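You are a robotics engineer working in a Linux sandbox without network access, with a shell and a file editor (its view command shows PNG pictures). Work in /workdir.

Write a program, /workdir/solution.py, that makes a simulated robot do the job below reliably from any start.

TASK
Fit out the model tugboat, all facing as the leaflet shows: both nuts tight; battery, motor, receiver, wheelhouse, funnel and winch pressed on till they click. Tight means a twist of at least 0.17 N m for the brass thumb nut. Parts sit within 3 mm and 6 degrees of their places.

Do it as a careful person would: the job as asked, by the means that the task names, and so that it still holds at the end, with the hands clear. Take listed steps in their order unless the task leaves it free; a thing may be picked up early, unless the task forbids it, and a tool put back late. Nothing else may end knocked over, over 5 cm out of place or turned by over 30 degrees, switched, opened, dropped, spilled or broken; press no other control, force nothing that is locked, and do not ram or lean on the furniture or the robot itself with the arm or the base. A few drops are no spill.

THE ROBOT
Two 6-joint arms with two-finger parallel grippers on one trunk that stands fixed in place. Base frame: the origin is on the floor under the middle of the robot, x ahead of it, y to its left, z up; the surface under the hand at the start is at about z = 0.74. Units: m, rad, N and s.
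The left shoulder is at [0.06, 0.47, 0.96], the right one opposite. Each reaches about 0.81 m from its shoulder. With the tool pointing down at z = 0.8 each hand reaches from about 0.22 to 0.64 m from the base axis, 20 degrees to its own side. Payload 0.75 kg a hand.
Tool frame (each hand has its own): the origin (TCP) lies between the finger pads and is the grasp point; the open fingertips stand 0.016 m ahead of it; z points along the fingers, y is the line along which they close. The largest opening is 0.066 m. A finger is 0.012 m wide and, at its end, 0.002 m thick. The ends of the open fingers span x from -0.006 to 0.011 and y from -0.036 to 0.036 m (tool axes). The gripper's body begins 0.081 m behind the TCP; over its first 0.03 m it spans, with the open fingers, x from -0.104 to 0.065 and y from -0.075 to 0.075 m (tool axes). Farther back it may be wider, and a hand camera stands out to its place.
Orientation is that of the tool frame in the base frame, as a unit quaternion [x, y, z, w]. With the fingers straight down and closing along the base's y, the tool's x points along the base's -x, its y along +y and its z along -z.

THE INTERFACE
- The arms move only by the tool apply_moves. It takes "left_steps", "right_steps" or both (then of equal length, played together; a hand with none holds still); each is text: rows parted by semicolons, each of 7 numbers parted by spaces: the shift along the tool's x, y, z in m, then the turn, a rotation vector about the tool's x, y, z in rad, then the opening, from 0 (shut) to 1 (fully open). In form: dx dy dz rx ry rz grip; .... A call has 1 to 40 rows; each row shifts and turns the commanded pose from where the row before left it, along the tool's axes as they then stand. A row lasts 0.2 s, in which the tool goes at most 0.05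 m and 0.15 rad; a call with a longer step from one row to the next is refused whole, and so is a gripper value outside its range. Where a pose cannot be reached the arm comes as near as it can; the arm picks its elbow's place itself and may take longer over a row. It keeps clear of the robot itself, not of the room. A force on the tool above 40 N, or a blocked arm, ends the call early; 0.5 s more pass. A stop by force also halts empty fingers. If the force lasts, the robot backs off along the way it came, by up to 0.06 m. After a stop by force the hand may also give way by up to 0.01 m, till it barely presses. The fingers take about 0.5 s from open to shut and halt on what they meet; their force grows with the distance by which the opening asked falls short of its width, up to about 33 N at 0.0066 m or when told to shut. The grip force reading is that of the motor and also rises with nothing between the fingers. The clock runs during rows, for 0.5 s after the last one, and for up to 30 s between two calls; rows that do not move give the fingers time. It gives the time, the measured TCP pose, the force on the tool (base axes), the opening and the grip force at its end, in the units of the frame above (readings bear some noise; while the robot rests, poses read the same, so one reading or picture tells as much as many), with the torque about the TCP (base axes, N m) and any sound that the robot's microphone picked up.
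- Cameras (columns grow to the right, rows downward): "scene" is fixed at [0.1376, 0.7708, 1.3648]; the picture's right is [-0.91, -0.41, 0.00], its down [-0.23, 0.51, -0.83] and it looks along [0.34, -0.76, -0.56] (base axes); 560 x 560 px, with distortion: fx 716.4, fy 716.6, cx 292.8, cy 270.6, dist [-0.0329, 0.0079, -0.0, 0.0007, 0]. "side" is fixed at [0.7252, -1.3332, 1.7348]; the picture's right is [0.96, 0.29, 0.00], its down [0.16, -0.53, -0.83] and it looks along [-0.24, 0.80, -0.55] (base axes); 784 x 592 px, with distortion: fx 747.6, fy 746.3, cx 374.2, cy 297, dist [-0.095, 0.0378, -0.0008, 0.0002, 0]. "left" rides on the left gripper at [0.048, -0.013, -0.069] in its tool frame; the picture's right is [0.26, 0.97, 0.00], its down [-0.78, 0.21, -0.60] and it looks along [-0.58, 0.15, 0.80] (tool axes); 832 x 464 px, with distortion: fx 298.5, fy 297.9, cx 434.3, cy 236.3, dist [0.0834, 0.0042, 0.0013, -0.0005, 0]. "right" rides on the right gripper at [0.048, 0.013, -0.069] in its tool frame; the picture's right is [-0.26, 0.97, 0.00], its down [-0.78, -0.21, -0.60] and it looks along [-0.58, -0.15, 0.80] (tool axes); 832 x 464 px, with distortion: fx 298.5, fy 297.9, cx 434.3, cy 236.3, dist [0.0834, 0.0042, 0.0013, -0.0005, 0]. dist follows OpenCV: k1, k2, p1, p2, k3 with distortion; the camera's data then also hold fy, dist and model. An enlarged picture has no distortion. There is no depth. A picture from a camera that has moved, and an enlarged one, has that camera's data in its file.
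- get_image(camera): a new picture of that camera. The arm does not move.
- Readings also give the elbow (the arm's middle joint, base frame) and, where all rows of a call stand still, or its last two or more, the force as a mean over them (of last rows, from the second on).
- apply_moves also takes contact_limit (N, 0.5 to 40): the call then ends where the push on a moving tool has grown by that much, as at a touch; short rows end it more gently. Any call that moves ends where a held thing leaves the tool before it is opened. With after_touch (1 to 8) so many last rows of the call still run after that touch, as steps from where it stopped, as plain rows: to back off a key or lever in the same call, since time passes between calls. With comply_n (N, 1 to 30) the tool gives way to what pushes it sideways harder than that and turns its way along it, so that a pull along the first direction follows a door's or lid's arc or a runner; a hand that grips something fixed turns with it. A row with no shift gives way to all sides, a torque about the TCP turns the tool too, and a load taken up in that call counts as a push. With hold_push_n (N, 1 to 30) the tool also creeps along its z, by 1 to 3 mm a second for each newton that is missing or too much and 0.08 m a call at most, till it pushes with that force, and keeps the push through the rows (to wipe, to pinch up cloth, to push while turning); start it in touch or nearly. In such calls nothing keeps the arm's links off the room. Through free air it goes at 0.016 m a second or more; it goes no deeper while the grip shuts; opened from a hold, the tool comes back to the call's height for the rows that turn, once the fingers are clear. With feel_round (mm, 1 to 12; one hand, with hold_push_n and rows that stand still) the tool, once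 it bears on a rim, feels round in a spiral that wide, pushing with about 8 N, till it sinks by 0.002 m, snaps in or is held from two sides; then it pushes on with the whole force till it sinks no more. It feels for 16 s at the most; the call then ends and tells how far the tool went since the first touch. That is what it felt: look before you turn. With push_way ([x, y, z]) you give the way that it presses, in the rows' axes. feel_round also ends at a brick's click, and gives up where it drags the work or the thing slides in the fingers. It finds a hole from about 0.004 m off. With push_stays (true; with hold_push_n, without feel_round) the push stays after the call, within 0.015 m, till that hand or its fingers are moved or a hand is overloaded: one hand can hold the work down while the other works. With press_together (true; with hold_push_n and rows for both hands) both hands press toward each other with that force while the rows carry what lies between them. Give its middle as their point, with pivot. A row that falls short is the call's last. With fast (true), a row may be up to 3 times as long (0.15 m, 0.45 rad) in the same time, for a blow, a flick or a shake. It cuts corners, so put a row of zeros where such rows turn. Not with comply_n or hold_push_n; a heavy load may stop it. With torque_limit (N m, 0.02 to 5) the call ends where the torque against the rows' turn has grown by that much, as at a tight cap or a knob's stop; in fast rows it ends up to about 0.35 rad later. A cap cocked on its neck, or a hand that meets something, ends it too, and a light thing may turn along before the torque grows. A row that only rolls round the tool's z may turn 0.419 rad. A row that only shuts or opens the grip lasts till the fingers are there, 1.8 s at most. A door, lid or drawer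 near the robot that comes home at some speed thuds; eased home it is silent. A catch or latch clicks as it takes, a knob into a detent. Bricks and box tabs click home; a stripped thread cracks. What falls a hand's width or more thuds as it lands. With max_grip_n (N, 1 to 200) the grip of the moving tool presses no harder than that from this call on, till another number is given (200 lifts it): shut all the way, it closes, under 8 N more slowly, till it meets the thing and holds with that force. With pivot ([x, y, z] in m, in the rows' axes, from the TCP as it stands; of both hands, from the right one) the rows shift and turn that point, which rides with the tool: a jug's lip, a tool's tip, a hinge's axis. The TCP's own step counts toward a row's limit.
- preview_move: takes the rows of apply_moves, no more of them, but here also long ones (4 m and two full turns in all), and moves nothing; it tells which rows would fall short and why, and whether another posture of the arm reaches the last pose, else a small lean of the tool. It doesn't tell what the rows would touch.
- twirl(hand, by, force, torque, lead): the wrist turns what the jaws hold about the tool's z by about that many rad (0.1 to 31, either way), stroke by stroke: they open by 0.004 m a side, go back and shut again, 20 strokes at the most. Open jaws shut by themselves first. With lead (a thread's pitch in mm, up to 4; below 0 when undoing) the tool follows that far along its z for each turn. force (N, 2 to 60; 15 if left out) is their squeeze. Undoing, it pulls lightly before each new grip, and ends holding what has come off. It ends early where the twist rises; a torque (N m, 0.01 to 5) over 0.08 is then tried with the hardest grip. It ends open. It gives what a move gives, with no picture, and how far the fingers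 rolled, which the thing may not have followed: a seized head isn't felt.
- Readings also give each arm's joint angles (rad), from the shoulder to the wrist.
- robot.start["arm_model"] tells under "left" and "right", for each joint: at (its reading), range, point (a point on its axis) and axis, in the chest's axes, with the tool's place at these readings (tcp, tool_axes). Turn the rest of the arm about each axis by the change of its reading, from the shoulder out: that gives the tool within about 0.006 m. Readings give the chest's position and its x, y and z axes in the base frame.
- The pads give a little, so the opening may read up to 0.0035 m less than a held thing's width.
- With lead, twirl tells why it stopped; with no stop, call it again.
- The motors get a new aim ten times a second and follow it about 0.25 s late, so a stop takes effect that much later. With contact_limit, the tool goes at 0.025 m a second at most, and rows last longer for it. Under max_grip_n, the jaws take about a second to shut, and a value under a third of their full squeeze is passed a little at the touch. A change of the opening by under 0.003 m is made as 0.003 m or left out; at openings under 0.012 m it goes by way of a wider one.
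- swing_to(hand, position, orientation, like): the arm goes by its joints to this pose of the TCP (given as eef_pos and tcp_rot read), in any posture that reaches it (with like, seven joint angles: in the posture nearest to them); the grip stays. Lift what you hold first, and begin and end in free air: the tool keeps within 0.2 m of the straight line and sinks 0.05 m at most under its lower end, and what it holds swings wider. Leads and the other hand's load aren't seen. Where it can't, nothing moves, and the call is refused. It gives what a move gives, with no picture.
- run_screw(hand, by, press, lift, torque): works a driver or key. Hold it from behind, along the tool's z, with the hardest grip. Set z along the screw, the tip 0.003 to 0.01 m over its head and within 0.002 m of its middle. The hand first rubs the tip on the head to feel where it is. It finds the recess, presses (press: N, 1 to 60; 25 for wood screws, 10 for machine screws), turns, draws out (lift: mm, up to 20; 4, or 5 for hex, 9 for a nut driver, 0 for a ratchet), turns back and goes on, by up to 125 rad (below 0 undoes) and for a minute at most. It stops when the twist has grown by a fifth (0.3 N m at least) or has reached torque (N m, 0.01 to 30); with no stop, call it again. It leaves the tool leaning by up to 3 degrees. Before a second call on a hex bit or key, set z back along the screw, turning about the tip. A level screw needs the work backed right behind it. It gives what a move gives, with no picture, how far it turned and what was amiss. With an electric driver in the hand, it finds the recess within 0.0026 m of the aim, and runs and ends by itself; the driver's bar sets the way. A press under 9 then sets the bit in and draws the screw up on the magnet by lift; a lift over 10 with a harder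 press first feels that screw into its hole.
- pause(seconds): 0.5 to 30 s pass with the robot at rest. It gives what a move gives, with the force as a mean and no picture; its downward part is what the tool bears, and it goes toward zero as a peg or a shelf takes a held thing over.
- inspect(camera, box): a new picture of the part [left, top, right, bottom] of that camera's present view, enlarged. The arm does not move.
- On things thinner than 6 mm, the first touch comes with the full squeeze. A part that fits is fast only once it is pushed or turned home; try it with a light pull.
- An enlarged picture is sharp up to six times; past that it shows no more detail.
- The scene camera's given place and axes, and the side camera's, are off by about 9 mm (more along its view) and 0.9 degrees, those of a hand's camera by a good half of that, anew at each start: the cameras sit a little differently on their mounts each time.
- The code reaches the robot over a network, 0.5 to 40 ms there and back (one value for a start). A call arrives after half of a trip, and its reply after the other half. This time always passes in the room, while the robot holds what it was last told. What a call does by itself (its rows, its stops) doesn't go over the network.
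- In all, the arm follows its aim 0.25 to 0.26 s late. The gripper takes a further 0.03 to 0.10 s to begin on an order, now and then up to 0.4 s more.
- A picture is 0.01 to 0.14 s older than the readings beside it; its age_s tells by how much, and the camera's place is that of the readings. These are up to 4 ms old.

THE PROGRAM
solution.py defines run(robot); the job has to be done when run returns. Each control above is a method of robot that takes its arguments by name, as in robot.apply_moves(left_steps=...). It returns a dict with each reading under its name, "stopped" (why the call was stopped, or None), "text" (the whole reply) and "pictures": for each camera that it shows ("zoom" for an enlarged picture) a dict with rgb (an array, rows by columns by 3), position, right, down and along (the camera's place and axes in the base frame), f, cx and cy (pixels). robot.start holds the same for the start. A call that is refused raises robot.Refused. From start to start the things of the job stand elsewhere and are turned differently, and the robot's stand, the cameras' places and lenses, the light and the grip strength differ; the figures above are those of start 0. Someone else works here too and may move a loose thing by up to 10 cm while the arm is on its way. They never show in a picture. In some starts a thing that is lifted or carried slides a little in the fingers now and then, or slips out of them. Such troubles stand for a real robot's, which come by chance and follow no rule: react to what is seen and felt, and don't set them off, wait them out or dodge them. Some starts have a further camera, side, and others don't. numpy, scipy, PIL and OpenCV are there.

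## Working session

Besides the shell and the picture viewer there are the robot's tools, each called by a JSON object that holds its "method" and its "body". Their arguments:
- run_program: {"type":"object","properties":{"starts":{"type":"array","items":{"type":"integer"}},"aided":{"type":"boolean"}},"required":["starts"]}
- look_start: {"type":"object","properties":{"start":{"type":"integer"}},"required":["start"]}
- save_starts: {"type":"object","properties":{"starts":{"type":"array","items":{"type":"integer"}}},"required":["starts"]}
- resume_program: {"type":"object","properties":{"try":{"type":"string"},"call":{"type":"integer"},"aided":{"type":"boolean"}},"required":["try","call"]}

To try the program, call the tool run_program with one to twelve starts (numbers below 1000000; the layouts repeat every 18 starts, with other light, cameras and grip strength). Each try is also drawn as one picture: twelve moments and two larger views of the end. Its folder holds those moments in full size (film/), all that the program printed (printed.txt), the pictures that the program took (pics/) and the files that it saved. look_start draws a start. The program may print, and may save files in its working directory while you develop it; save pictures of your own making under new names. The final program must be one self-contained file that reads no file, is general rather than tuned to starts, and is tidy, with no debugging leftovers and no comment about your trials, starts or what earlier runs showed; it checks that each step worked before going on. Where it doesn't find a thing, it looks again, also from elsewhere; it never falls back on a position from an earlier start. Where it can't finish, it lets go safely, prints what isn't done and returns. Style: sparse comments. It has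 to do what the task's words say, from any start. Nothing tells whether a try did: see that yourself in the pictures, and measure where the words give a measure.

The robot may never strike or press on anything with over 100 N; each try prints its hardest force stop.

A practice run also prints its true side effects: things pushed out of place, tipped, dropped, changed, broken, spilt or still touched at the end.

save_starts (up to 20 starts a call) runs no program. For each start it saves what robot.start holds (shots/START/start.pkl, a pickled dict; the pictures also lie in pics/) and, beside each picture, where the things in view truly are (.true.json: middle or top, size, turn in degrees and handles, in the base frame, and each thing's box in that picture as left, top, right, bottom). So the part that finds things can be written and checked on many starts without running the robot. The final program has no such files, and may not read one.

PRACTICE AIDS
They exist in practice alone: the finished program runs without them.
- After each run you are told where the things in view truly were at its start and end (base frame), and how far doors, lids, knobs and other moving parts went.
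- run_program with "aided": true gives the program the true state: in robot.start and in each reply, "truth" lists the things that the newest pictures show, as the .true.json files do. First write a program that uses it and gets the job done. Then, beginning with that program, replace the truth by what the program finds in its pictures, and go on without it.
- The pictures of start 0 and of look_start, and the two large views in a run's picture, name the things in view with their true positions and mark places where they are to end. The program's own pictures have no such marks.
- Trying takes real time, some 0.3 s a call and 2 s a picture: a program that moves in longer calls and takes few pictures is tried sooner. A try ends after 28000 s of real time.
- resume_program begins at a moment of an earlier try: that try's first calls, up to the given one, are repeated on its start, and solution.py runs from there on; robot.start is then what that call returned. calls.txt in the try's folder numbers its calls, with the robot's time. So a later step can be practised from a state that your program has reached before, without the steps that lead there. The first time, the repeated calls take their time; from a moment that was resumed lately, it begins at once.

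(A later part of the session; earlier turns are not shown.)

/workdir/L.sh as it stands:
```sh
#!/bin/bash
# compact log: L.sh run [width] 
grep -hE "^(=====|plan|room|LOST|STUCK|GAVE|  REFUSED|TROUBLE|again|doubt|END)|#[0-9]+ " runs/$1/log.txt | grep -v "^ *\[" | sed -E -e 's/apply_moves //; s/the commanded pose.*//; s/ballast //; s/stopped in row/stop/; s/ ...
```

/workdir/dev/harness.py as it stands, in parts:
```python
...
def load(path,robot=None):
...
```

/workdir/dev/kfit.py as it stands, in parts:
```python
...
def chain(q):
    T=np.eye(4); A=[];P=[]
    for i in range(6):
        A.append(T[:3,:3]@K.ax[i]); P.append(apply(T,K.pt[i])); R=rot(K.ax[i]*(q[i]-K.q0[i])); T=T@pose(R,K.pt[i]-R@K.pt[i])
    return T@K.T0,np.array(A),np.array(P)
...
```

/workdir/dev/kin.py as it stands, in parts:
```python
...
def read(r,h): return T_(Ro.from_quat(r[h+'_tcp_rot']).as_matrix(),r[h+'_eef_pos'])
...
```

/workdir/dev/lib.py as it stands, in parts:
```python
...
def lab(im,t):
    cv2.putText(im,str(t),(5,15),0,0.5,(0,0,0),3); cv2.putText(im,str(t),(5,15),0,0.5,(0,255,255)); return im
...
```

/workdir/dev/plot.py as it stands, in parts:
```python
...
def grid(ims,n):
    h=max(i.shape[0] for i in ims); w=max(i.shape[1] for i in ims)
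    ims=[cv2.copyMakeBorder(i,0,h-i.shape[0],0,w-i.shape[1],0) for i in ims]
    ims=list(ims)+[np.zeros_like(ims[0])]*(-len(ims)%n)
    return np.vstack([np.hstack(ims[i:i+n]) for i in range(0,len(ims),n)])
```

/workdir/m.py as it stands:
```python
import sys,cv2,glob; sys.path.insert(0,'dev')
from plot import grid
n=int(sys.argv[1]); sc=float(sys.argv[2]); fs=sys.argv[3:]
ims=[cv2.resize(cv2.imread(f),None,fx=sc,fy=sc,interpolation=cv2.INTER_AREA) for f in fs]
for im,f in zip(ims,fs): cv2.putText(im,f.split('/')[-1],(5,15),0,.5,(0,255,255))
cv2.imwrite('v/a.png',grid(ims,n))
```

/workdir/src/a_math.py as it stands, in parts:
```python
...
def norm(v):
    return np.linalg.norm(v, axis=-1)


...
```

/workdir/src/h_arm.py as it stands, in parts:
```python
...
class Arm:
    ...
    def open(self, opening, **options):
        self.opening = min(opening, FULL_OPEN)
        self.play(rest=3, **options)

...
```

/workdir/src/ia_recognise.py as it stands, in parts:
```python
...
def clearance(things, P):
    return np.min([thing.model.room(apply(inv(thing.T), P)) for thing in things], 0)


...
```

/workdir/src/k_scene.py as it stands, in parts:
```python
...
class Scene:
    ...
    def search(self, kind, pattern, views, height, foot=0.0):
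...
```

```bash
cd /workdir && grep -v "^   lower" runs/038_start14/log.txt | cut -c1-170 | awk '/===== ballast/,/===== battery/' | head -90
```

```text
===== ballast bar call 53 t 182
plan deck left w 44 tilt 10 skew 0 cost 0.2 54.1
locate deck 0.86 644 [-0.71 -0.63  0.55  0.02 -0.22  0.04]
shut 0.0432 0.044 [-0.09 -0.2   0.2  -0.14 -0.2   0.15]
held deck 0.81 660 [-0.29  0.05 -0.06  0.18 -0.04  0.15] slid 0.81 667 [-0.4   0.04 -0.08  0.18 -0.06  0.16]
set [-1.44 -1.2   0.78 -0.19  0.26 -0.1 ] [-1.36  3.08  1.47]
locate deck 0.79 588 [ 0.11  0.31  0.74 -0.01 -0.19 -0.06]
room [-0.092  0.     0.   ] -0.076 -0.016
plan hull left w 5 tilt 15 skew 0 cost 0.7 0.2
locate hull 0.66 672 [-2.86 -0.85 -0.08  0.11 -0.25 -0.2 ]
shut 0.004 0.005 [ 0.24 -0.36 -0.54 -0.55 -0.49  0.58]
   drag [-25.9  -0.2  -0.7] [-0.9 -0.1 -2.6]
   drag [-33.2  -5.1   0.1] [ 7.51 -5.94 -2.83]
   drag [-29.5  -2.7  -0.1] [ 6.95 -4.29 -4.38]
   drag [-16.8   0.8  -0.3] [ 6.26 -3.45 -3.94]
   drag [ 0.9  0.8 -0.9] [ 6.02 -4.34 -4.13]
   drag [ 0.9  0.8 -0.9] [ 6.02 -4.34 -4.13]
locate hull 0.63 508 [-1.2  -0.4   0.33  0.26 -0.12  2.03]
plan ballast bar right w 44 tilt 35 skew 20 cost 6.3 12.0
seek ballast bar 0.81/0 0.80/0 0.00/0
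shut 0.0448 0.044 [ 0.54 -0.45 -0.55  1.37  1.4   0.05]
held ballast bar 0.15 138 [ 0.14 -0.07 -0.01  0.05  0.04  0.12] slid 0.74 139 [  0.46   0.45   1.     0.94  -1.47 -20.87]
onward 14.6 14.6 0.38
  #103 apply_moves {} | stopped in row 13 (right hand): the held thing left the tool; the commanded pose is now the measured one
LOST the ballast bar is not where it was
seek ballast bar 0.83/90 0.83/90 0.81/0 0.32/0 0.30/90
STUCK no grasp on the ballast bar leads on
plan ballast bar right w 44 tilt 125 skew 0 cost 6.0 12.5
seek ballast bar 0.66/0 0.61/90 0.58/90 0.58/90 0.28/90
plan ballast bar right w 44 tilt 30 skew 0 cost 6.3 10.0
seek ballast bar 0.65/0 0.58/90 0.57/90 0.49/0 0.30/90
shut 0.0 0.044 [  9.94 -10.73  -3.64   0.77   0.38  -0.59]
TROUBLE the fingers missed the ballast bar
plan ballast bar right w 44 tilt 30 skew 0 cost 6.3 10.0
seek ballast bar 0.58/90 0.58/90 0.55/0 0.33/0 0.30/90
plan ballast bar right w 44 tilt 125 skew 0 cost 6.5 12.5
seek ballast bar 0.67/0 0.62/90 0.62/90 0.60/90 0.18/90
plan ballast bar right w 44 tilt 30 skew -10 cost 7.3 10.0
seek ballast bar 0.64/0 0.61/0 0.59/90 0.58/90 0.27/90
shut 0.0432 0.044 [ 1.97 -0.05  0.16  0.08  0.12 -1.04]
held ballast bar 0.3 107 [-0.39 -0.79  0.01  0.15 -0.09  0.95] slid 0.38 109 [ 0.84 -1.09  2.22  0.05  0.72  1.81]
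onward 11.3 14.4 0.11
held ballast bar 0.49 113 [-0.23 -1.13  0.01  0.23 -0.02  1.12] slid 0.49 115 [ 0.04 -0.95  0.82  0.93 -1.33  1.49]
locate hull 0.66 689 [ 4.51  0.44  0.07  0.17 -0.05 -0.19]
held ballast bar 0.52 114 [-0.17  0.3   0.   -0.05 -0.09  1.12] slid 0.69 117 [ 2.61 -0.75  9.    0.68  0.3   1.39]
locate hull 0.67 770 [ 0.1   0.19 -0.23  0.4  -0.14  0.03]
== checkpoint over_139 call 139
at [-0.6   3.38 15.44  1.32  0.8   0.23] [-1.18 -1.34 10.68]
at [-0.17  2.56 15.77  0.87  0.69 -0.2 ] [-0.99 -2.54  5.03]
  #144 apply_moves {'hold_push_n': 5, 'feel_round': 4} | the right tool went since the first touch: [0.001, -0.0011, -0.0025]
at [ 1.09  3.24 13.22  0.71  0.41  2.16] [-0.74 -0.56  5.68]
held ballast bar 0.67 116 [-0.25 -0.24 -0.02 -0.01  0.02 -1.77] slid 0.68 116 [-0.47 -0.63 -0.43 -1.6   0.34 -2.11]
locate hull 0.68 705 [-3.49  2.54 -0.21  0.18 -0.02 -0.24]
held ballast bar 0.59 116 [-0.25 -0.27 -0.   -0.03  0.01 -1.66] slid 0.62 117 [-0.14 -0.89  0.05 -2.46 -0.9  -2.24]
locate hull 0.69 830 [-0.26  0.14  0.15  0.44 -0.15 -0.06]
== checkpoint over_151 call 151
at [ 1.3   2.58 11.82  0.34 -0.32  0.31] [-5.39 -7.17  8.79]
at [ 1.39  2.48 11.92  0.33 -0.32  0.31] [-1.22 -1.39  6.66]
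  #155 apply_moves {'hold_push_n': 5, 'feel_round': 4} | right hand out of reach, approached as far as the arm can: row 2 (row 2: joint 2 at its end (1 is at the shoulder
at [ 1.33 -0.48 12.22  0.13 -0.62 -1.64] [-1.01 -3.87  3.62]
held ballast bar 0.49 117 [-0.33 -0.33 -0.    0.04 -0.   -0.46] slid 0.62 136 [-1.63 -0.66 -3.07 -2.29 -0.61 -2.28]
locate hull 0.67 721 [-1.78  1.14 -0.11  0.18  0.03 -0.01]
held ballast bar 0.57 134 [-0.04 -0.01 -0.03 -0.05 -0.01  0.03] slid 0.57 142 [-0.33  0.06 -1.18 -0.25 -3.94 -0.38]
locate hull 0.62 799 [-0.18  0.11  0.14  0.47 -0.13  0.03]
== checkpoint over_162 call 162
at [ 1.29  2.04  7.45 -0.28 -0.4  -0.2 ] [-3.49 -5.55 10.94]
at [ 1.28  1.94  7.45 -0.28 -0.43 -0.09] [-1.39 -3.79  7.13]
  #171 apply_moves {'hold_push_n': 5, 'feel_round': 4} | right hand out of reach, approached as far as the arm can: row 2 (row 2: joint 2 at its end (1 is at the shoulder
at [ 1.2   0.93  6.19 -0.03 -0.21 -2.44] [-0.25 -1.85  5.33]
held ballast bar 0.37 137 [-0.13  0.34 -0.01  0.06 -0.04  1.12] slid 0.47 141 [-1.64  0.67 -3.7  -0.19  2.04  0.1 ]
locate hull 0.64 672 [-1.22 -0.84 -0.1   0.11 -0.02 -0.65]
held ballast bar 0.41 137 [ 0.13  0.13 -0.01 -0.01  0.07 -0.5 ] slid 0.46 142 [ 0.34  0.08  2.39 -0.1  -2.32 -0.2 ]
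locate hull 0.64 786 [ 0.33  0.33  0.1   0.45 -0.16  0.05]
== checkpoint over_178 call 178
at [-0.15 -0.39  6.39 -0.41  0.01  0.08] [ 0.12  0.91 -0.29]
at [-0.28  2.82  3.12  0.31  0.2  -0.18] [-0.46 -0.61  1.63]
at [-0.28  2.82  3.12  0.31  0.2  -0.18] [-0.46 -0.61  1.63]
pressed 4 [460.5  49.9 800.3] [-4.79 -7.7   5.05]
locate hull 0.67 760 [-0.14 -0.45 -0.24  0.21 -0.04  0.01]
locate ballast bar 0.46 93 [-0.16  2.52  1.03 -0.76 -0.01 -0.14]
TRUE ballast bar [-1.23 -0.11  0.    0.  ] tilt 67
== checkpoint done_186 call 186
===== ballast bar call 186 t 593
plan ballast bar right w 44 tilt 0 skew 0 cost 0.0 13.0
seek ballast bar 0.28/0 0.24/0 0.12/0 0.00/0
LOST the ballast bar is not where it was
seek ballast bar 0.87/0 0.72/90 0.71/90 0.31/90 0.31/90
plan ballast bar right w 44 tilt 0 skew 0 cost 0.3 13.0
seek ballast bar 0.81/0 0.81/0 0.65/90 0.65/90 0.18/90
shut 0.0432 0.044 [ 0.79  0.7   1.12 -0.04 -0.02  0.09]
```

```bash
cd /workdir && cat dev/t8.py; cat dev/plot.py; ls v/*.pkl | tr '\n' ' '; ./L.sh 038_start14 70 | cut -c1-700
```

```text
from harness import *
# offline walk through the plans
import lib
def mock(job,out):
    lib.log=lambda *a:out.append(a) if a[0] in('plan','room') else 0
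    def take(arm,thing,grasp,pl):
        arm.held=thing; arm.grasp=grasp; arm.grip=inv(grasp.square); arm.home=thing.T
    def set_down(arm,T): arm.held.T=T; arm.held=None; out.append(('>',np.round(T[:2,3],2)))
    def let_go(arm): arm.held=None
    def fasten(t): t.done=True
    job.approach=lambda *a:True; job.take=take; job.set_down=set_down; job.insert=job.inspect_seat=lambda *a:True; job.let_go=let_go; job.fasten=fasten
    job.lift=job.hover=job.see_boat=job.see_lying=job.use=job.press=lambda *a:0; job.drag=lambda arm,way:job.move_boat(shift(*way)@job.hull.T); lib.CHECK[0]=lambda *a:0
    for a in job.arms: a.picture=a.travel=lambda *a:0; a.snapped=True
def text(out): return ' '.join('%s%s%d%s'%(o[1][:3],o[2][0].upper(),abs(o[6]),('/%d'%o[8] if o[8] else '')+('(%.0f)'%o[10] if o[10]>4 else '')) if o[0]=='plan' else 'ROOM%d,%d'%(o[1][0]*1e3,o[3]*1e3) if o[0]=='room' else '>' if o[0]=='>' else str(o) for o in out)
if __name__=='__main__':
  for k in map(int,sys.argv[1:]):
    job=load(f'v/found{k}.pkl'); job.__class__=Job; job.hull.seat=np.eye(4); out=[]; t0=time.time(); mock(job,out)
    try:
        for kind in KINDS:
            for seat in kind.seats: job.fit(kind,seat)
    except Trouble as e: out.append(('FAIL',e))
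    print(k,round(time.time()-t0),text(out),flush=True)
    if out[-1][0]=='FAIL' or os.environ.get('DRAW'):
        t=job.choose(kind,seat) if out[-1][0]=='FAIL' else job.deck; pl=job.planner(t); S=job.hull.T@seat; st=pl.stands(.034)
        print('  at',np.round(t.T[:2,3],3),'seat',np.round(S[:2,3],3),'pick',pl.picks().min((1,2,3)),'put',[pl.judge_seat(a,grasps(kind,0),S).min() for a in job.arms],len(st))
        P=plan_grid(CELL); im=np.zeros((*P.shape[:2],3),np.uint8)+200; im[job.table.edge<0]=0; im[job.table.other<0]=(0,0,255); im[clearance(job.things,P+UP*.002)<0]=(0,120,0)
        for p in st[:,0,:2,3]: q=(p-job.table.corner)/CELL; cv2.circle(im,(int(q[1]),int(q[0])),2,(255,0,0),-1)
        cv2.imwrite(f'v/m{k}.png',im[::-1,::-1])
import cv2,numpy as np
COL=[(200,0,0),(0,140,0),(0,0,220),(0,150,200),(180,0,180),(160,160,0),(0,0,0),(120,120,120)]
def panel(series,title='',w=500,h=300,line=True,xl=None,yl=None):
    im=np.full((h,w,3),255,np.uint8)
    xs=np.concatenate([np.asarray(s[0],float) for s in series]); ys=np.concatenate([np.asarray(s[1],float) for s in series])
    x0,x1=xl or (np.nanmin(xs),np.nanmax(xs)); y0,y1=yl or (np.nanmin(ys),np.nanmax(ys))
    if x1==x0:x1+=1
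    if y1==y0:y1+=1
    fx=lambda x:(45+(np.asarray(x)-x0)/(x1-x0)*(w-55)); fy=lambda y:(h-20-(np.asarray(y)-y0)/(y1-y0)*(h-40))
    def ticks(a,b):
        st=10**np.floor(np.log10((b-a)/4)); st*=min([1,2,5,10],key=lambda k:abs((b-a)/st/k-6))
        return np.arange(np.ceil(a/st),np.floor(b/st)+1)*st
    for t in ticks(x0,x1): cv2.line(im,(int(fx(t)),20),(int(fx(t)),h-20),(225,)*3); cv2.putText(im,'%g'%round(t,6),(int(fx(t))-10,h-5),0,0.35,(0,0,0))
    for t in ticks(y0,y1): cv2.line(im,(45,int(fy(t))),(w-10,int(fy(t))),(225,)*3); cv2.putText(im,'%g'%round(t,6),(2,int(fy(t))+4),0,0.35,(0,0,0))
    for k,(x,y) in enumerate(series):
        P=np.c_[fx(x),fy(y)]; P=P[np.isfinite(P).all(1)].astype(np.int32)
        if line: cv2.polylines(im,[P],False,COL[k%8],1,cv2.LINE_AA)
        for p in P: cv2.circle(im,tuple(int(v) for v in p),2,COL[k%8],-1)
    cv2.putText(im,title,(50,14),0,0.45,(0,0,0))
    return im
def grid(ims,n):
    h=max(i.shape[0] for i in ims); w=max(i.shape[1] for i in ims)
    ims=[cv2.copyMakeBorder(i,0,h-i.shape[0],0,w-i.shape[1],0) for i in ims]
    ims=list(ims)+[np.zeros_like(ims[0])]*(-len(ims)%n)
    return np.vstack([np.hstack(ims[i:i+n]) for i in range(0,len(ims),n)])
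v/Ts.pkl v/boat.pkl v/ffits.pkl v/finger.pkl v/found0.pkl v/found1.pkl v/found10.pkl v/found11.pkl v/found13.pkl v/found14.pkl v/found15.pkl v/found16.pkl v/found17.pkl v/found2.pkl v/found3.pkl v/found4.pkl v/found5.pkl v/found6.pkl v/found7.pkl v/found8.pkl v/found9.pkl v/fviews.pkl v/hull.pkl v/hull2.pkl v/hull3.pkl v/partp.pkl v/parts.pkl 
 bar 53 t 182 | L 44 t10 c0.2 | room [-0.092 0. 0. ] -0.076 -0.016 | L 5 t15 c0.7 | R 44 t35 s20 c6.3 | #103 {} | stop 13 : the held thing L the tool; | LOST the bar | STUCK no grasp on the bar leads on | R 44 t125 c6.0 | R 44 t30 c6.3 | TROUBLE missed | R 44 t30 c6.3 | R 44 t125 c6.5 | R 44 t30 s-10 c7.3 | #144 feel | the R : [0.001, -0.0011, -0.0025] | #155 feel | R hand out of reach, approached as far as the arm can: r | #171 feel | R hand out of reach, approached as far as the arm can: r | 
 bar 186 t 593 | R 44 t0 c0.0 | LOST the bar | R 44 t0 c0.3 | L 44 t40 c2.5 | L 44 t5 c0.1 | 
 battery 258 t 788 | L 56 t5 c0.0 | #281 p22 snap | 
 motor 284 t 840 | L 26 t-20 c0.9 | L 26 t10 c0.1 | #346 p22 snap | 
 servo 349 t 968 | R 23 t0 c0.1 | 
 receiver 376 t 1021 | L 32 t5 c0.2 | #399 p22 snap | 
 deck 402 t 1074 | L 44 t5 c0.1 | 
 thumb nut 431 t 1130 | room [-0.056 0. 0. ] -0.01 0.023 | L 44 t15 c0.4 | LOST the hull | again 0.36202175393069497 515 | again 0.36202175393069497 515 | again 0.35173340171228334 569 | STUCK the hull is not to be found | again 0.3731999360819289 593 | again 0.4254600906582351 564 | again 0.36835991001148427 555 | STUCK the hull is not to be found | again 0.3758582198673934 584 | again 0.421577530136833 569 | again 0.37333941507397006 563 | STUCK the hull is not to be found | GAVE UP the thumb nut could not be fitted: the hull is not to be found | 
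```

```bash
cd /workdir && cp runs/038_start12/found.pkl v/found12.pkl && cat > dev/lay.py <<'EOF'
from harness import *
def draw(job,title='',step=.0025,extra=()):
    P=np.stack(np.meshgrid(np.arange(.17,.83,step),np.arange(-.55,.55,step),TABLE,indexing='ij'),-1)[:,:,0]
    im=np.zeros((*P.shape[:2],3),np.uint8)+215; im[job.table.at(job.table.edge,P)<0]=90; im[job.table.at(job.table.other,P)<0]=(140,140,255)
    sl=np.max([a.chain.reach-norm(P+UP*(.10+a.chain.links[4])-a.chain.shoulder) for a in job.arms],0); im[np.abs(sl)<.0012]=(255,120,0)
    for t in job.things:
        im[clearance([t],P+UP*.002)<0]={'hull':(60,60,160),'deck':(0,140,0)}.get(t.kind.name,(0,0,0))
    im=np.ascontiguousarray(im[::-1,::-1])
    for t in job.things:
        if t.kind in SMALL and t.seat is None: cv2.putText(im,t.kind.name[:3],(int((.55-t.T[1,3])/step)-10,int((.83-t.T[0,3])/step)-9),0,.36,(160,0,0))
    return lab(im,title)
if __name__=='__main__':
    cv2.imwrite('v/a.png',grid([draw(load(f'v/found{k}.pkl'),k) for k in range(18)],4))
EOF
python3 dev/lay.py
```

```text
(no output)
```

View /workdir/v/a.png

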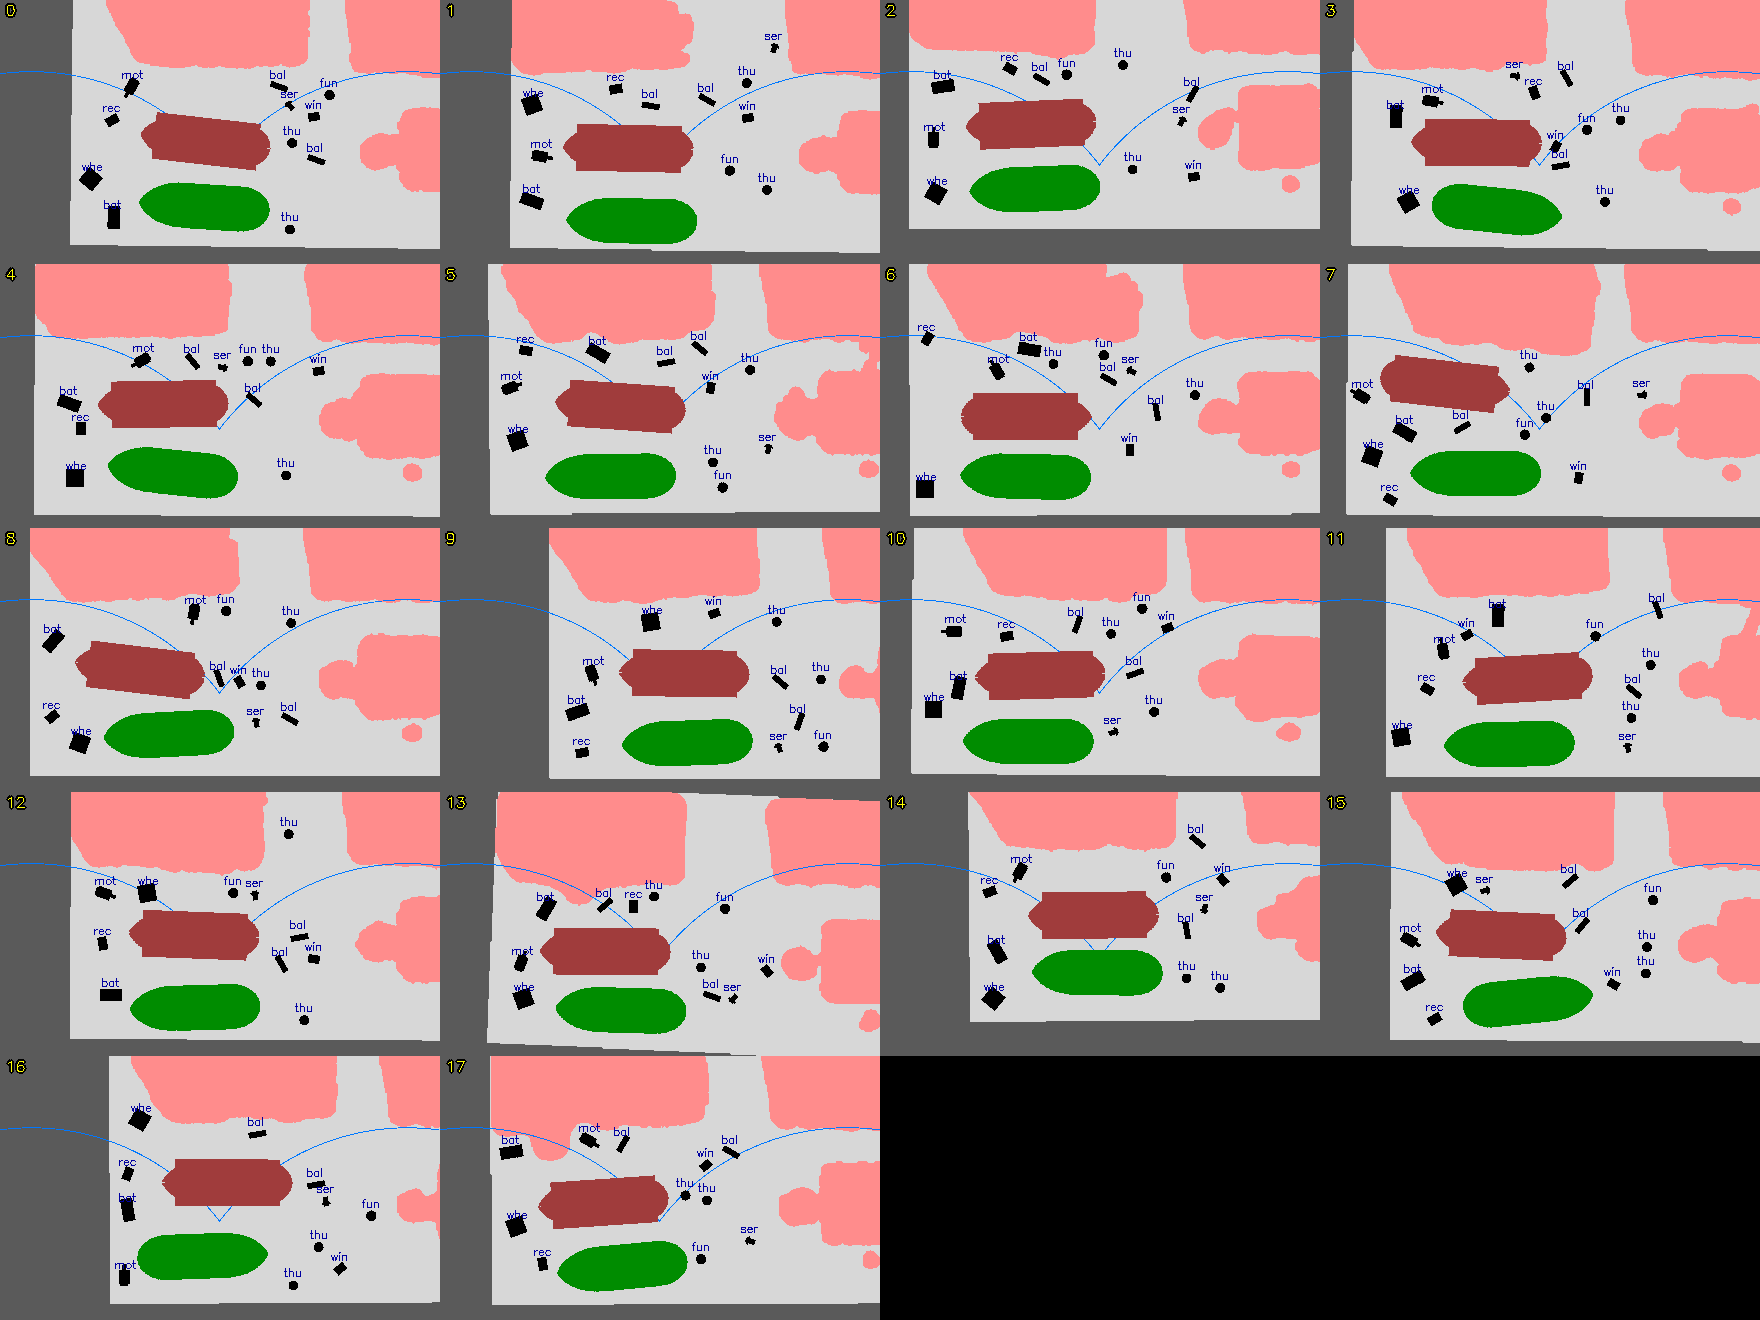

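```bash
cd /workdir && for f in runs/*/log.txt; do n=$(grep -c "^shut" $f); if [ $n -ge 3 ]; then echo "$(dirname $f|cut -d/ -f2) lifts $n left $(grep -c 'left the tool' $f) lost $(grep -c '^LOST' $f) slid $(awk '/^held/{for(i=1;i<=NF;i++) if($i ~ /^[0-9.]+$/){a=$i;break}; for(i=1;i<=NF;i++) if($i=="slid"){b=$(i+1)}; if(b-a>0.12) c++} END{print c+0}' $f)"; fi; done; grep -B6 -A3 "^LOST" runs/038_start17/log.txt | grep -v "   lower" | cut -c1-160; grep -h "^LOST" -B3 runs/038_start12/log.txt | cut -c1-160 | head
```

```text
021_start1 lifts 13 left 0 lost 1 slid 0
024_start0 lifts 15 left 0 lost 9 slid 0
024_start3 lifts 13 left 1 lost 13 slid 0
024_start5 lifts 3 left 0 lost 0 slid 0
024_start9 lifts 9 left 0 lost 0 slid 1
029_start9 lifts 7 left 0 lost 0 slid 0
033_start9 lifts 3 left 1 lost 1 slid 1
034_start9 lifts 8 left 1 lost 1 slid 2
035_start5 lifts 5 left 0 lost 1 slid 1
035_start7 lifts 9 left 0 lost 1 slid 0
038_start12 lifts 29 left 0 lost 1 slid 3
038_start14 lifts 15 left 1 lost 3 slid 3
038_start17 lifts 25 left 0 lost 1 slid 4
038_start2 lifts 26 left 0 lost 0 slid 0
pressed 14 [364.3 188.6 880.2] [-4.07  3.86 15.3 ]
TRUE wheelhouse [-2.76  0.88 25.    0.  ] tilt 1
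== checkpoint done_762 call 762
===== funnel call 762 t 2066
plan funnel left w 26 tilt 15 skew 0 cost 1.5 2.0
seek funnel 0.00/0 -0.07/0
LOST the funnel is not where it was
seek funnel 1.03/0 0.89/0 0.61/180 0.36/90 0.31/115
plan funnel right w 26 tilt -5 skew 0 cost 0.0 4.2
seek funnel 1.16/0 1.15/0 0.68/180 0.43/90 0.39/90
pressed 30 [376.2 -13.2 869.3] [ 0.16 -5.77 30.41]
plan winch left w 28 tilt 5 skew 0 cost 0.8 1.0
seek winch 0.32/93 0.25/100 0.24/89 0.23/169 0.23/100
LOST the winch is not where it was
```

```bash
cd /workdir && grep -v "^   lower" runs/038_start17/log.txt | cut -c1-150 | awk '/===== ballast bar call 123/,/checkpoint over_201/' | cut -c1-175 | head -42; grep -h -A14 "===== thumb" runs/038_start1[27]/log.txt >/dev/null; awk '/===== thumb/,/===== wheel/' runs/038_start1[27]/log.txt | grep -E "^(at|nut|TIGHT|locate thumb)" | cut -c1-75 | awk '{printf "%s | ",$0}' | tr -s ' ' | cut -c1-3500
```

```text
===== ballast bar call 123 t 335
plan ballast bar right w 14 tilt -15 skew 0 cost 0.6 9.0
seek ballast bar 0.69/0 0.66/0 0.25/0 0.21/0 0.00/0
shut 0.0132 0.014 [ 0.54 -0.18 -0.5  -0.09 -0.55 -0.06]
held ballast bar 0.48 103 [ 0.82 -0.52  0.11  0.12  0.44 -0.55] slid 0.52 109 [-0.12 -0.17  1.89 -0.65  0.21 -0.25]
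onward inf 9.0 0.06
set [ 0.47  0.11 -0.61 -0.07 -0.29 -0.37] [0.45 0.49 0.66]
plan ballast bar left w 44 tilt -15 skew 0 cost 2.2 2.3
seek ballast bar 0.76/0 0.76/0 0.39/0 0.23/0 0.00/1
shut 0.0431 0.044 [ 2.79  1.41  3.71 -0.41  0.06  0.06]
held ballast bar 0.56 118 [ 0.65 -0.43  0.13  0.15  0.1   0.03] slid 0.62 126 [ 0.21  0.84  1.37 -0.1  -0.54  0.85]
onward 5.9 inf 0.15
held ballast bar 0.4 117 [ 0.66 -0.29  0.09  0.2   0.07  0.09] slid 0.55 129 [ 0.06  1.47  2.15 -1.06  0.05  0.15]
locate hull 0.69 751 [ 0.31 -0.47  0.59  0.04 -0.13  0.12]
held ballast bar 0.45 129 [-0.05  0.01 -0.03  0.05  0.12  0.08] slid 0.46 129 [-0.13 -0.1  -0.23  0.36  0.51 -0.26]
locate hull 0.53 754 [-0.23  0.12  0.77  0.09 -0.04 -0.11]
== checkpoint over_160 call 160
at [-0.47 -0.49  5.46 -0.05  0.04  0.07] [-0.93  0.58  0.37]
at [-0.39  0.35  4.45  0.06  0.05  0.18] [-0.9   0.59  3.5 ]
  #170 apply_moves {'hold_push_n': 5, 'feel_round': 4} | the left tool went since the first touch: [-0.0023, 0.0002, 0.0001]
at [-0.77 -1.99  4.32 -0.86  0.12  0.64] [0.3  0.88 5.94]
held ballast bar 0.56 129 [-0.01  0.02  0.01  0.    0.04 -0.02] slid 0.55 129 [-0.06  0.21  0.21 -0.04  0.35 -0.32]
locate hull 0.68 790 [-0.92 -2.69  0.82  0.01 -0.15  0.73]
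held ballast bar 0.44 129 [-0.04  0.02 -0.02  0.09  0.1   0.04] slid 0.46 130 [-0.03 -0.01 -0.24  0.65  0.07  0.27]
locate hull 0.51 758 [ 0.11 -0.34  0.81  0.04 -0.04 -0.11]
== checkpoint over_177 call 177
at [ 0.12 -0.37  7.11 -0.09  0.14  0.2 ] [ 0.66 -0.32  0.66]
at [ 0.47 -0.15  4.71  0.02  0.01  0.11] [0.21 0.46 2.96]
  #182 apply_moves {'hold_push_n': 5, 'feel_round': 4} | the left tool went since the first touch: [-0.0046, 0.0032, -0.0004]
at [-3.08 -3.85  4.48  0.71 -0.53  1.26] [-0.03  0.97  5.72]
held ballast bar 0.56 129 [-0.02  0.02  0.    0.    0.05 -0.02] slid 0.55 129 [-0.09  0.12  0.1  -0.01  0.41 -0.35]
locate hull 0.68 788 [-2.89 -4.31  0.8   0.03 -0.12  0.71]
held ballast bar 0.45 129 [-0.04  0.04 -0.02  0.09  0.14  0.12] slid 0.46 129 [-0.12  0.05 -0.13  0.45  0.54 -0.22]
locate hull 0.5 749 [ 0.16 -0.25  0.83  0.08 -0.13 -0.03]
== checkpoint over_189 call 189
at [ 0.43 -0.3   7.34  0.1  -0.21 -0.45] [ 0.78 -0.73  0.36]
at [ 0.36  0.59  4.83  0.22 -0.32 -0.43] [0.47 0.17 2.7 ]
  #194 apply_moves {'hold_push_n': 5, 'feel_round': 4} | the left tool went since the first touch: [-0.0097, 0.002, 0.0009]
at [-3.01 -8.78  5.62  0.44 -0.28  0.65] [0.18 1.12 5.79]
held ballast bar 0.57 129 [-0.02 -0.   -0.   -0.04  0.05 -0.04] slid 0.57 129 [-0.09  0.03  0.05 -0.1   0.41 -0.38]
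locate hull 0.69 758 [-1.87 -1.43  0.68  0.07 -0.12 -0.13]
held ballast bar 0.45 129 [-0.03  0.02 -0.02  0.06  0.1   0.12] slid 0.44 129 [-0.1  -0.08 -0.19  0.32  0.37 -0.14]
at [-0.16 1.08 12.93 0.11 0.08 0.04] [-1.16 1.6 -0.61] | at [-1.67 -0.85 10.13 -0.29 0.34 0.06] [-1.68 1.66 2.23] | at [-0.79 0.42 6.44 -0.38 0.26 0.07] [-0.93 0.84 6.23] | locate thumb nut 0.88 54 [-0.12 0.53 -0.36 0.62 -0.82 -0.06] | locate thumb nut 0.81 55 [-0.29 0.39 2.4 0.02 -0.05 -0.01] | nut 6.4 width 0.0235 [ 0.2 -0.2 30.9] | locate thumb nut 0.77 82 [-0.47 0.41 1.97 -0.1 -0.09 -0.02] | nut 6.0 width 0.0235 [-1.8 0. 31.1] | locate thumb nut 0.78 83 [-0.43 0.44 1.02 -0.09 -0.05 -0.02] | nut 5.0 width 0.0235 [-1.4 -0.1 29.9] | locate thumb nut 0.77 84 [-0.48 0.38 0.24 -0.14 -0.05 -0.02] | nut 4.2 width 0.0235 [-0.5 0.3 29.2] | locate thumb nut 0.76 82 [-0.42 0.36 -0.71 -0.08 -0.01 -0.02] | nut 3.3 width 0.0235 [-1.3 0.1 28. ] | locate thumb nut 0.77 83 [-0.37 0.27 -1.63 -0.03 -0.04 -0.02] | nut 2.4 width 0.0235 [ 0.2 0.3 26.7] | locate thumb nut 0.72 85 [-0.34 0.14 -2.47 -0.09 -0.01 -0.01] | nut 1.5 width 0.0235 [-0. 0.2 25.9] | locate thumb nut 0.65 85 [ 0.17 0.17 -2.98 0.03 0.04 0. ] | nut 1.0 width 0.0235 [ 0. 0.8 24.7] | TIGHT stopped in row 4 (left hand): the torque grew by the amount asked; th | at [ 0.37 0.07 13. -0.29 -0.29 -0.04] [0.35 0.78 0.61] | at [ 0.41 0.8 6.25 -0.11 -0.45 -0.34] [-0.4 -0.15 2. ] | at [ 0.41 0.8 6.25 -0.11 -0.45 -0.34] [-0.4 -0.15 2. ] | locate thumb nut 0.63 50 [-0.39 0.62 0.86 -0.45 -0.94 0.05] | locate thumb nut 0.62 51 [ 0.06 0.53 2.43 -0.11 -0.02 -0.01] | nut 6.4 width 0.0235 [-0.5 -0.1 30.6] | locate thumb nut 0.67 67 [-0.29 0.42 1.49 0. -0.02 -0. ] | nut 5.5 width 0.0235 [ 0.6 -0. 26.5] | locate thumb nut 0.61 59 [-0.19 0.58 1.29 -0.13 -0.04 -0.01] | nut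 5.3 width 0.0238 [-0.2 -0.3 30. ] | locate thumb nut 0.64 66 [-0.25 0.28 -0.6 -0.02 -0.01 0. ] | nut 3.4 width 0.0238 [ 1.4 -0.2 25.3] | locate thumb nut 0.6 58 [-0.45 0.51 -1.19 -0.1 0. 0. ] | nut 2.8 width 0.0235 [-0.4 -0. 26.9] | locate thumb nut 0.64 68 [-0.18 0.42 -2.1 0.02 -0.01 -0. ] | nut 1.9 width 0.0238 [ 0.6 -0.4 22.4] | locate thumb nut 0.6 61 [-0.26 0.82 -1.94 -0.11 -0.02 -0.01] | nut 2.1 width 0.0238 [ 0.3 -0.4 23.3] | locate thumb nut 0.69 57 [-0.46 0.6 -3.47 -0.01 -0.06 0. ] | nut 0.5 width 0.0235 [-0.9 -0.3 24.1] | TIGHT stopped in row 3 (right hand): the torque grew by the amount asked; t | at [ 0.18 -0.44 13.44 -0.13 0.06 0.13] [ 0.55 -0.46 0.81] | at [ 0.35 -0.41 7.24 -0.11 0.04 0.15] [ 0.27 -0.27 1.05] | at [ 0.35 -0.41 7.24 -0.11 0.04 0.15] [ 0.27 -0.27 1.05] | locate thumb nut 0.77 54 [ 0.19 -0.33 0.64 0.09 0.89 -0.05] | locate thumb nut 0.81 53 [-0.19 -0.15 1.64 0.05 0.02 -0.01] | nut 5.6 width 0.0235 [ 0.6 0. 30.7] | locate thumb nut 0.68 69 [-0.26 -0.46 1.48 0.03 -0.08 -0.02] | nut 5.5 width 0.0238 [ 0.6 -0.3 29.6] | locate thumb nut 0.69 69 [-0.23 -0.47 0.72 -0.03 -0.05 -0.02] | nut 4.7 width 0.0238 [-0.5 -0.1 29.1] | locate thumb nut 0.7 70 [-0.08 -0.49 -0.04 -0.01 -0.01 -0.02] | nut 4.0 width 0.0238 [-0.5 -0. 28.9] | locate thumb nut 0.69 68 [-0.1 -0.34 -1.08 -0.03 -0.08 -0.01] | nut 2.9 width 0.0238 [ 0.9 -0.5 26. ] | locate thumb nut 0.67 68 [ 0.01 -0.44 -1.76 0. -0.09 -0.01] | nut 2.2 width 0.0238 [-0.7 -0.2 24.5] | locate thumb nut 0.76 62 [-0.05 -0.43 -2.82 -0.03 0.01 -0.01] | nut 1.2 width 0.0238 [ 0.2 -0.5 24.6] | locate thumb nut 0.57 69 [ 0.51 -0.39 -2.32 -0. 0.06 0. ] | nut 1.7 width 0.0235 [ 0. -0.5 24.1] | TIGHT stopped in row 3 (left hand): the torque grew by the amount asked; th | at [ 0.21 0.09 11.21 -0.3 -1.35 0.08] [1.33 1.91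 0.26] | at [ 0.64 0.57 7.31 -0.29 -1.35 0.19] [0.14 0.18 5.61] | at [ 0
```

```bash
cd /workdir && python3 m.py 2 0.62 runs/038_start17/o149_lying.jpg runs/038_start17/o156_held.jpg runs/038_start17/o158_hover.jpg runs/038_start17/o177_hover.jpg; grep -A12 "tilt -15 skew 0 cost 2.2" runs/038_start17/log.txt | cut -c1-120
```

```text
plan ballast bar left w 44 tilt -15 skew 0 cost 2.2 2.3
seek ballast bar 0.76/0 0.76/0 0.39/0 0.23/0 0.00/1
   lower [ 2.3  1.  34.7] [-0.1  0.5  0.9] 0.0 0.88
   lower [ 1.5  2.2 17.7] [-0.1  0.4  0.3] 0.0 1.38
   lower [-0.3  2.   7.2] [-0.1  0.4 -0.4] 0.0 1.26
   lower [0.4 0.4 2.5] [ 0.  -0.5 -0.1] 0.0 0.7
   lower [ 0.   0.4 -0.6] [ 0.  -0.5 -0.1] 0.0 1.09
shut 0.0431 0.044 [ 2.79  1.41  3.71 -0.41  0.06  0.06]
held ballast bar 0.56 118 [ 0.65 -0.43  0.13  0.15  0.1   0.03] slid 0.62 126 [ 0.21  0.84  1.37 -0.1  -0.54  0.85]
onward 5.9 inf 0.15
held ballast bar 0.4 117 [ 0.66 -0.29  0.09  0.2   0.07  0.09] slid 0.55 129 [ 0.06  1.47  2.15 -1.06  0.05  0.15]
locate hull 0.69 751 [ 0.31 -0.47  0.59  0.04 -0.13  0.12]
held ballast bar 0.45 129 [-0.05  0.01 -0.03  0.05  0.12  0.08] slid 0.46 129 [-0.13 -0.1  -0.23  0.36  0.51 -0.26]
```

View /workdir/v/a.png

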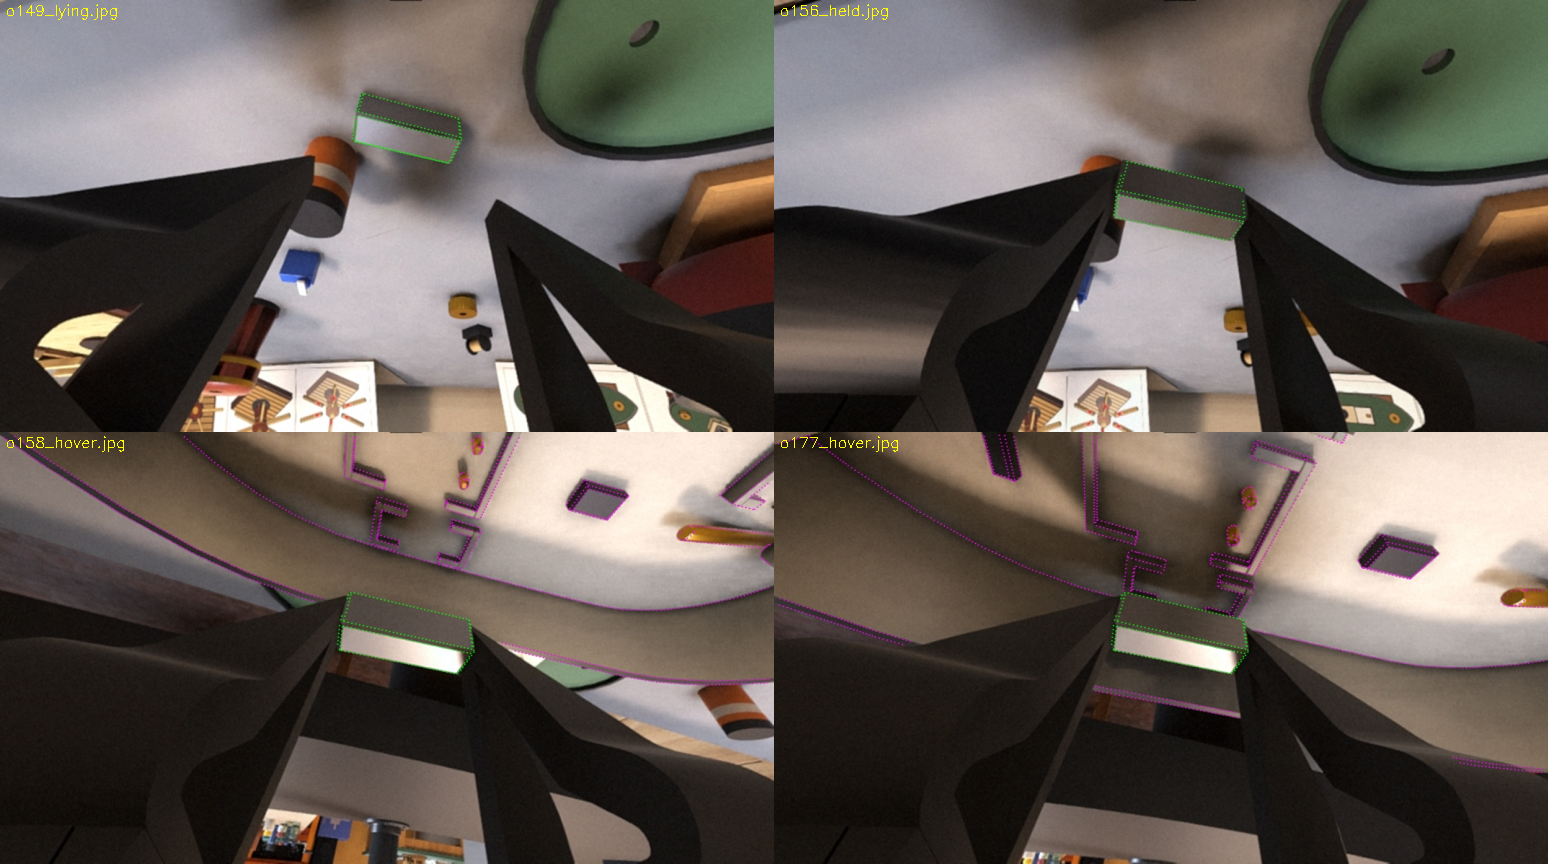

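```bash
cd /workdir && cat > dev/s1.py <<'EOF'
import glob,re,sys,numpy as np
R=[]
for f in sum([glob.glob(f'runs/{p}*/log.txt') for p in sys.argv[1:]],[]):
    L=open(f).read().split('\n'); plan=None
    for i,l in enumerate(L):
        if l.startswith('plan'): plan=l
        if l.startswith('shut') and L[i-1].startswith('   lower'):
            num=lambda s:[float(x) for x in re.findall(r'-?\d+\.?\d*',s)]
            a=num(L[i-1]); b=num(l); p=num(L[i-2]) if L[i-2].startswith('   lower') else a
            if b[0]<.001: continue
            t=np.radians(float(re.search(r'tilt (-?\d+)',plan)[1]))
            z=-(b[4]*np.cos(t)-b[2]*np.sin(t))
            R.append((z-a[2],a[2],p[2],a[6],z,'left' in plan,b[1]*1e3))
R=np.array(R); np.set_printoptions(suppress=True,precision=1,linewidth=200)
print(len(R),'sink at shut pct',np.percentile(R[:,0],[2,5,10,25,50,75,95]),'final z',np.percentile(R[:,4],[2,5,10,25,50,75,95]))
print(R[np.argsort(R[:,0])[:14]])
EOF
python3 dev/s1.py 038 035 034
```

```text
98 sink at shut pct [-2.4 -1.2 -0.8 -0.4 -0.2 -0.1  0.1] final z [-3.5 -3.3 -2.3 -1.3 -0.2  0.3  0.8]
[[-5.6  4.4  4.8  5.7 -1.2  1.  28. ]
 [-3.7 -0.6  2.5  0.  -4.3  1.  44. ]
 [-2.4  3.2  3.6  9.7  0.8  0.  44. ]
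 [-1.4  0.2  2.3  0.  -1.2  0.  26. ]
 [-1.3 -0.9  3.2  0.  -2.2  1.  44. ]
 [-1.1  0.5  2.2  0.  -0.6  1.  26. ]
 [-1.   1.   1.8  1.6  0.   1.   5. ]
 [-1.  -0.5  2.3  0.  -1.5  0.  12. ]
 [-0.9  0.7  2.5  0.  -0.2  1.  44. ]
 [-0.8  0.8  5.   0.  -0.   1.  28. ]
 [-0.8 -1.8 -1.9  0.  -2.6  1.  28. ]
 [-0.6 -0.7  2.7  0.  -1.3  0.  28. ]
 [-0.6  0.3  2.7  0.  -0.3  1.  14. ]
 [-0.5 -1.7 -0.9  0.  -2.2  1.  26. ]]
```

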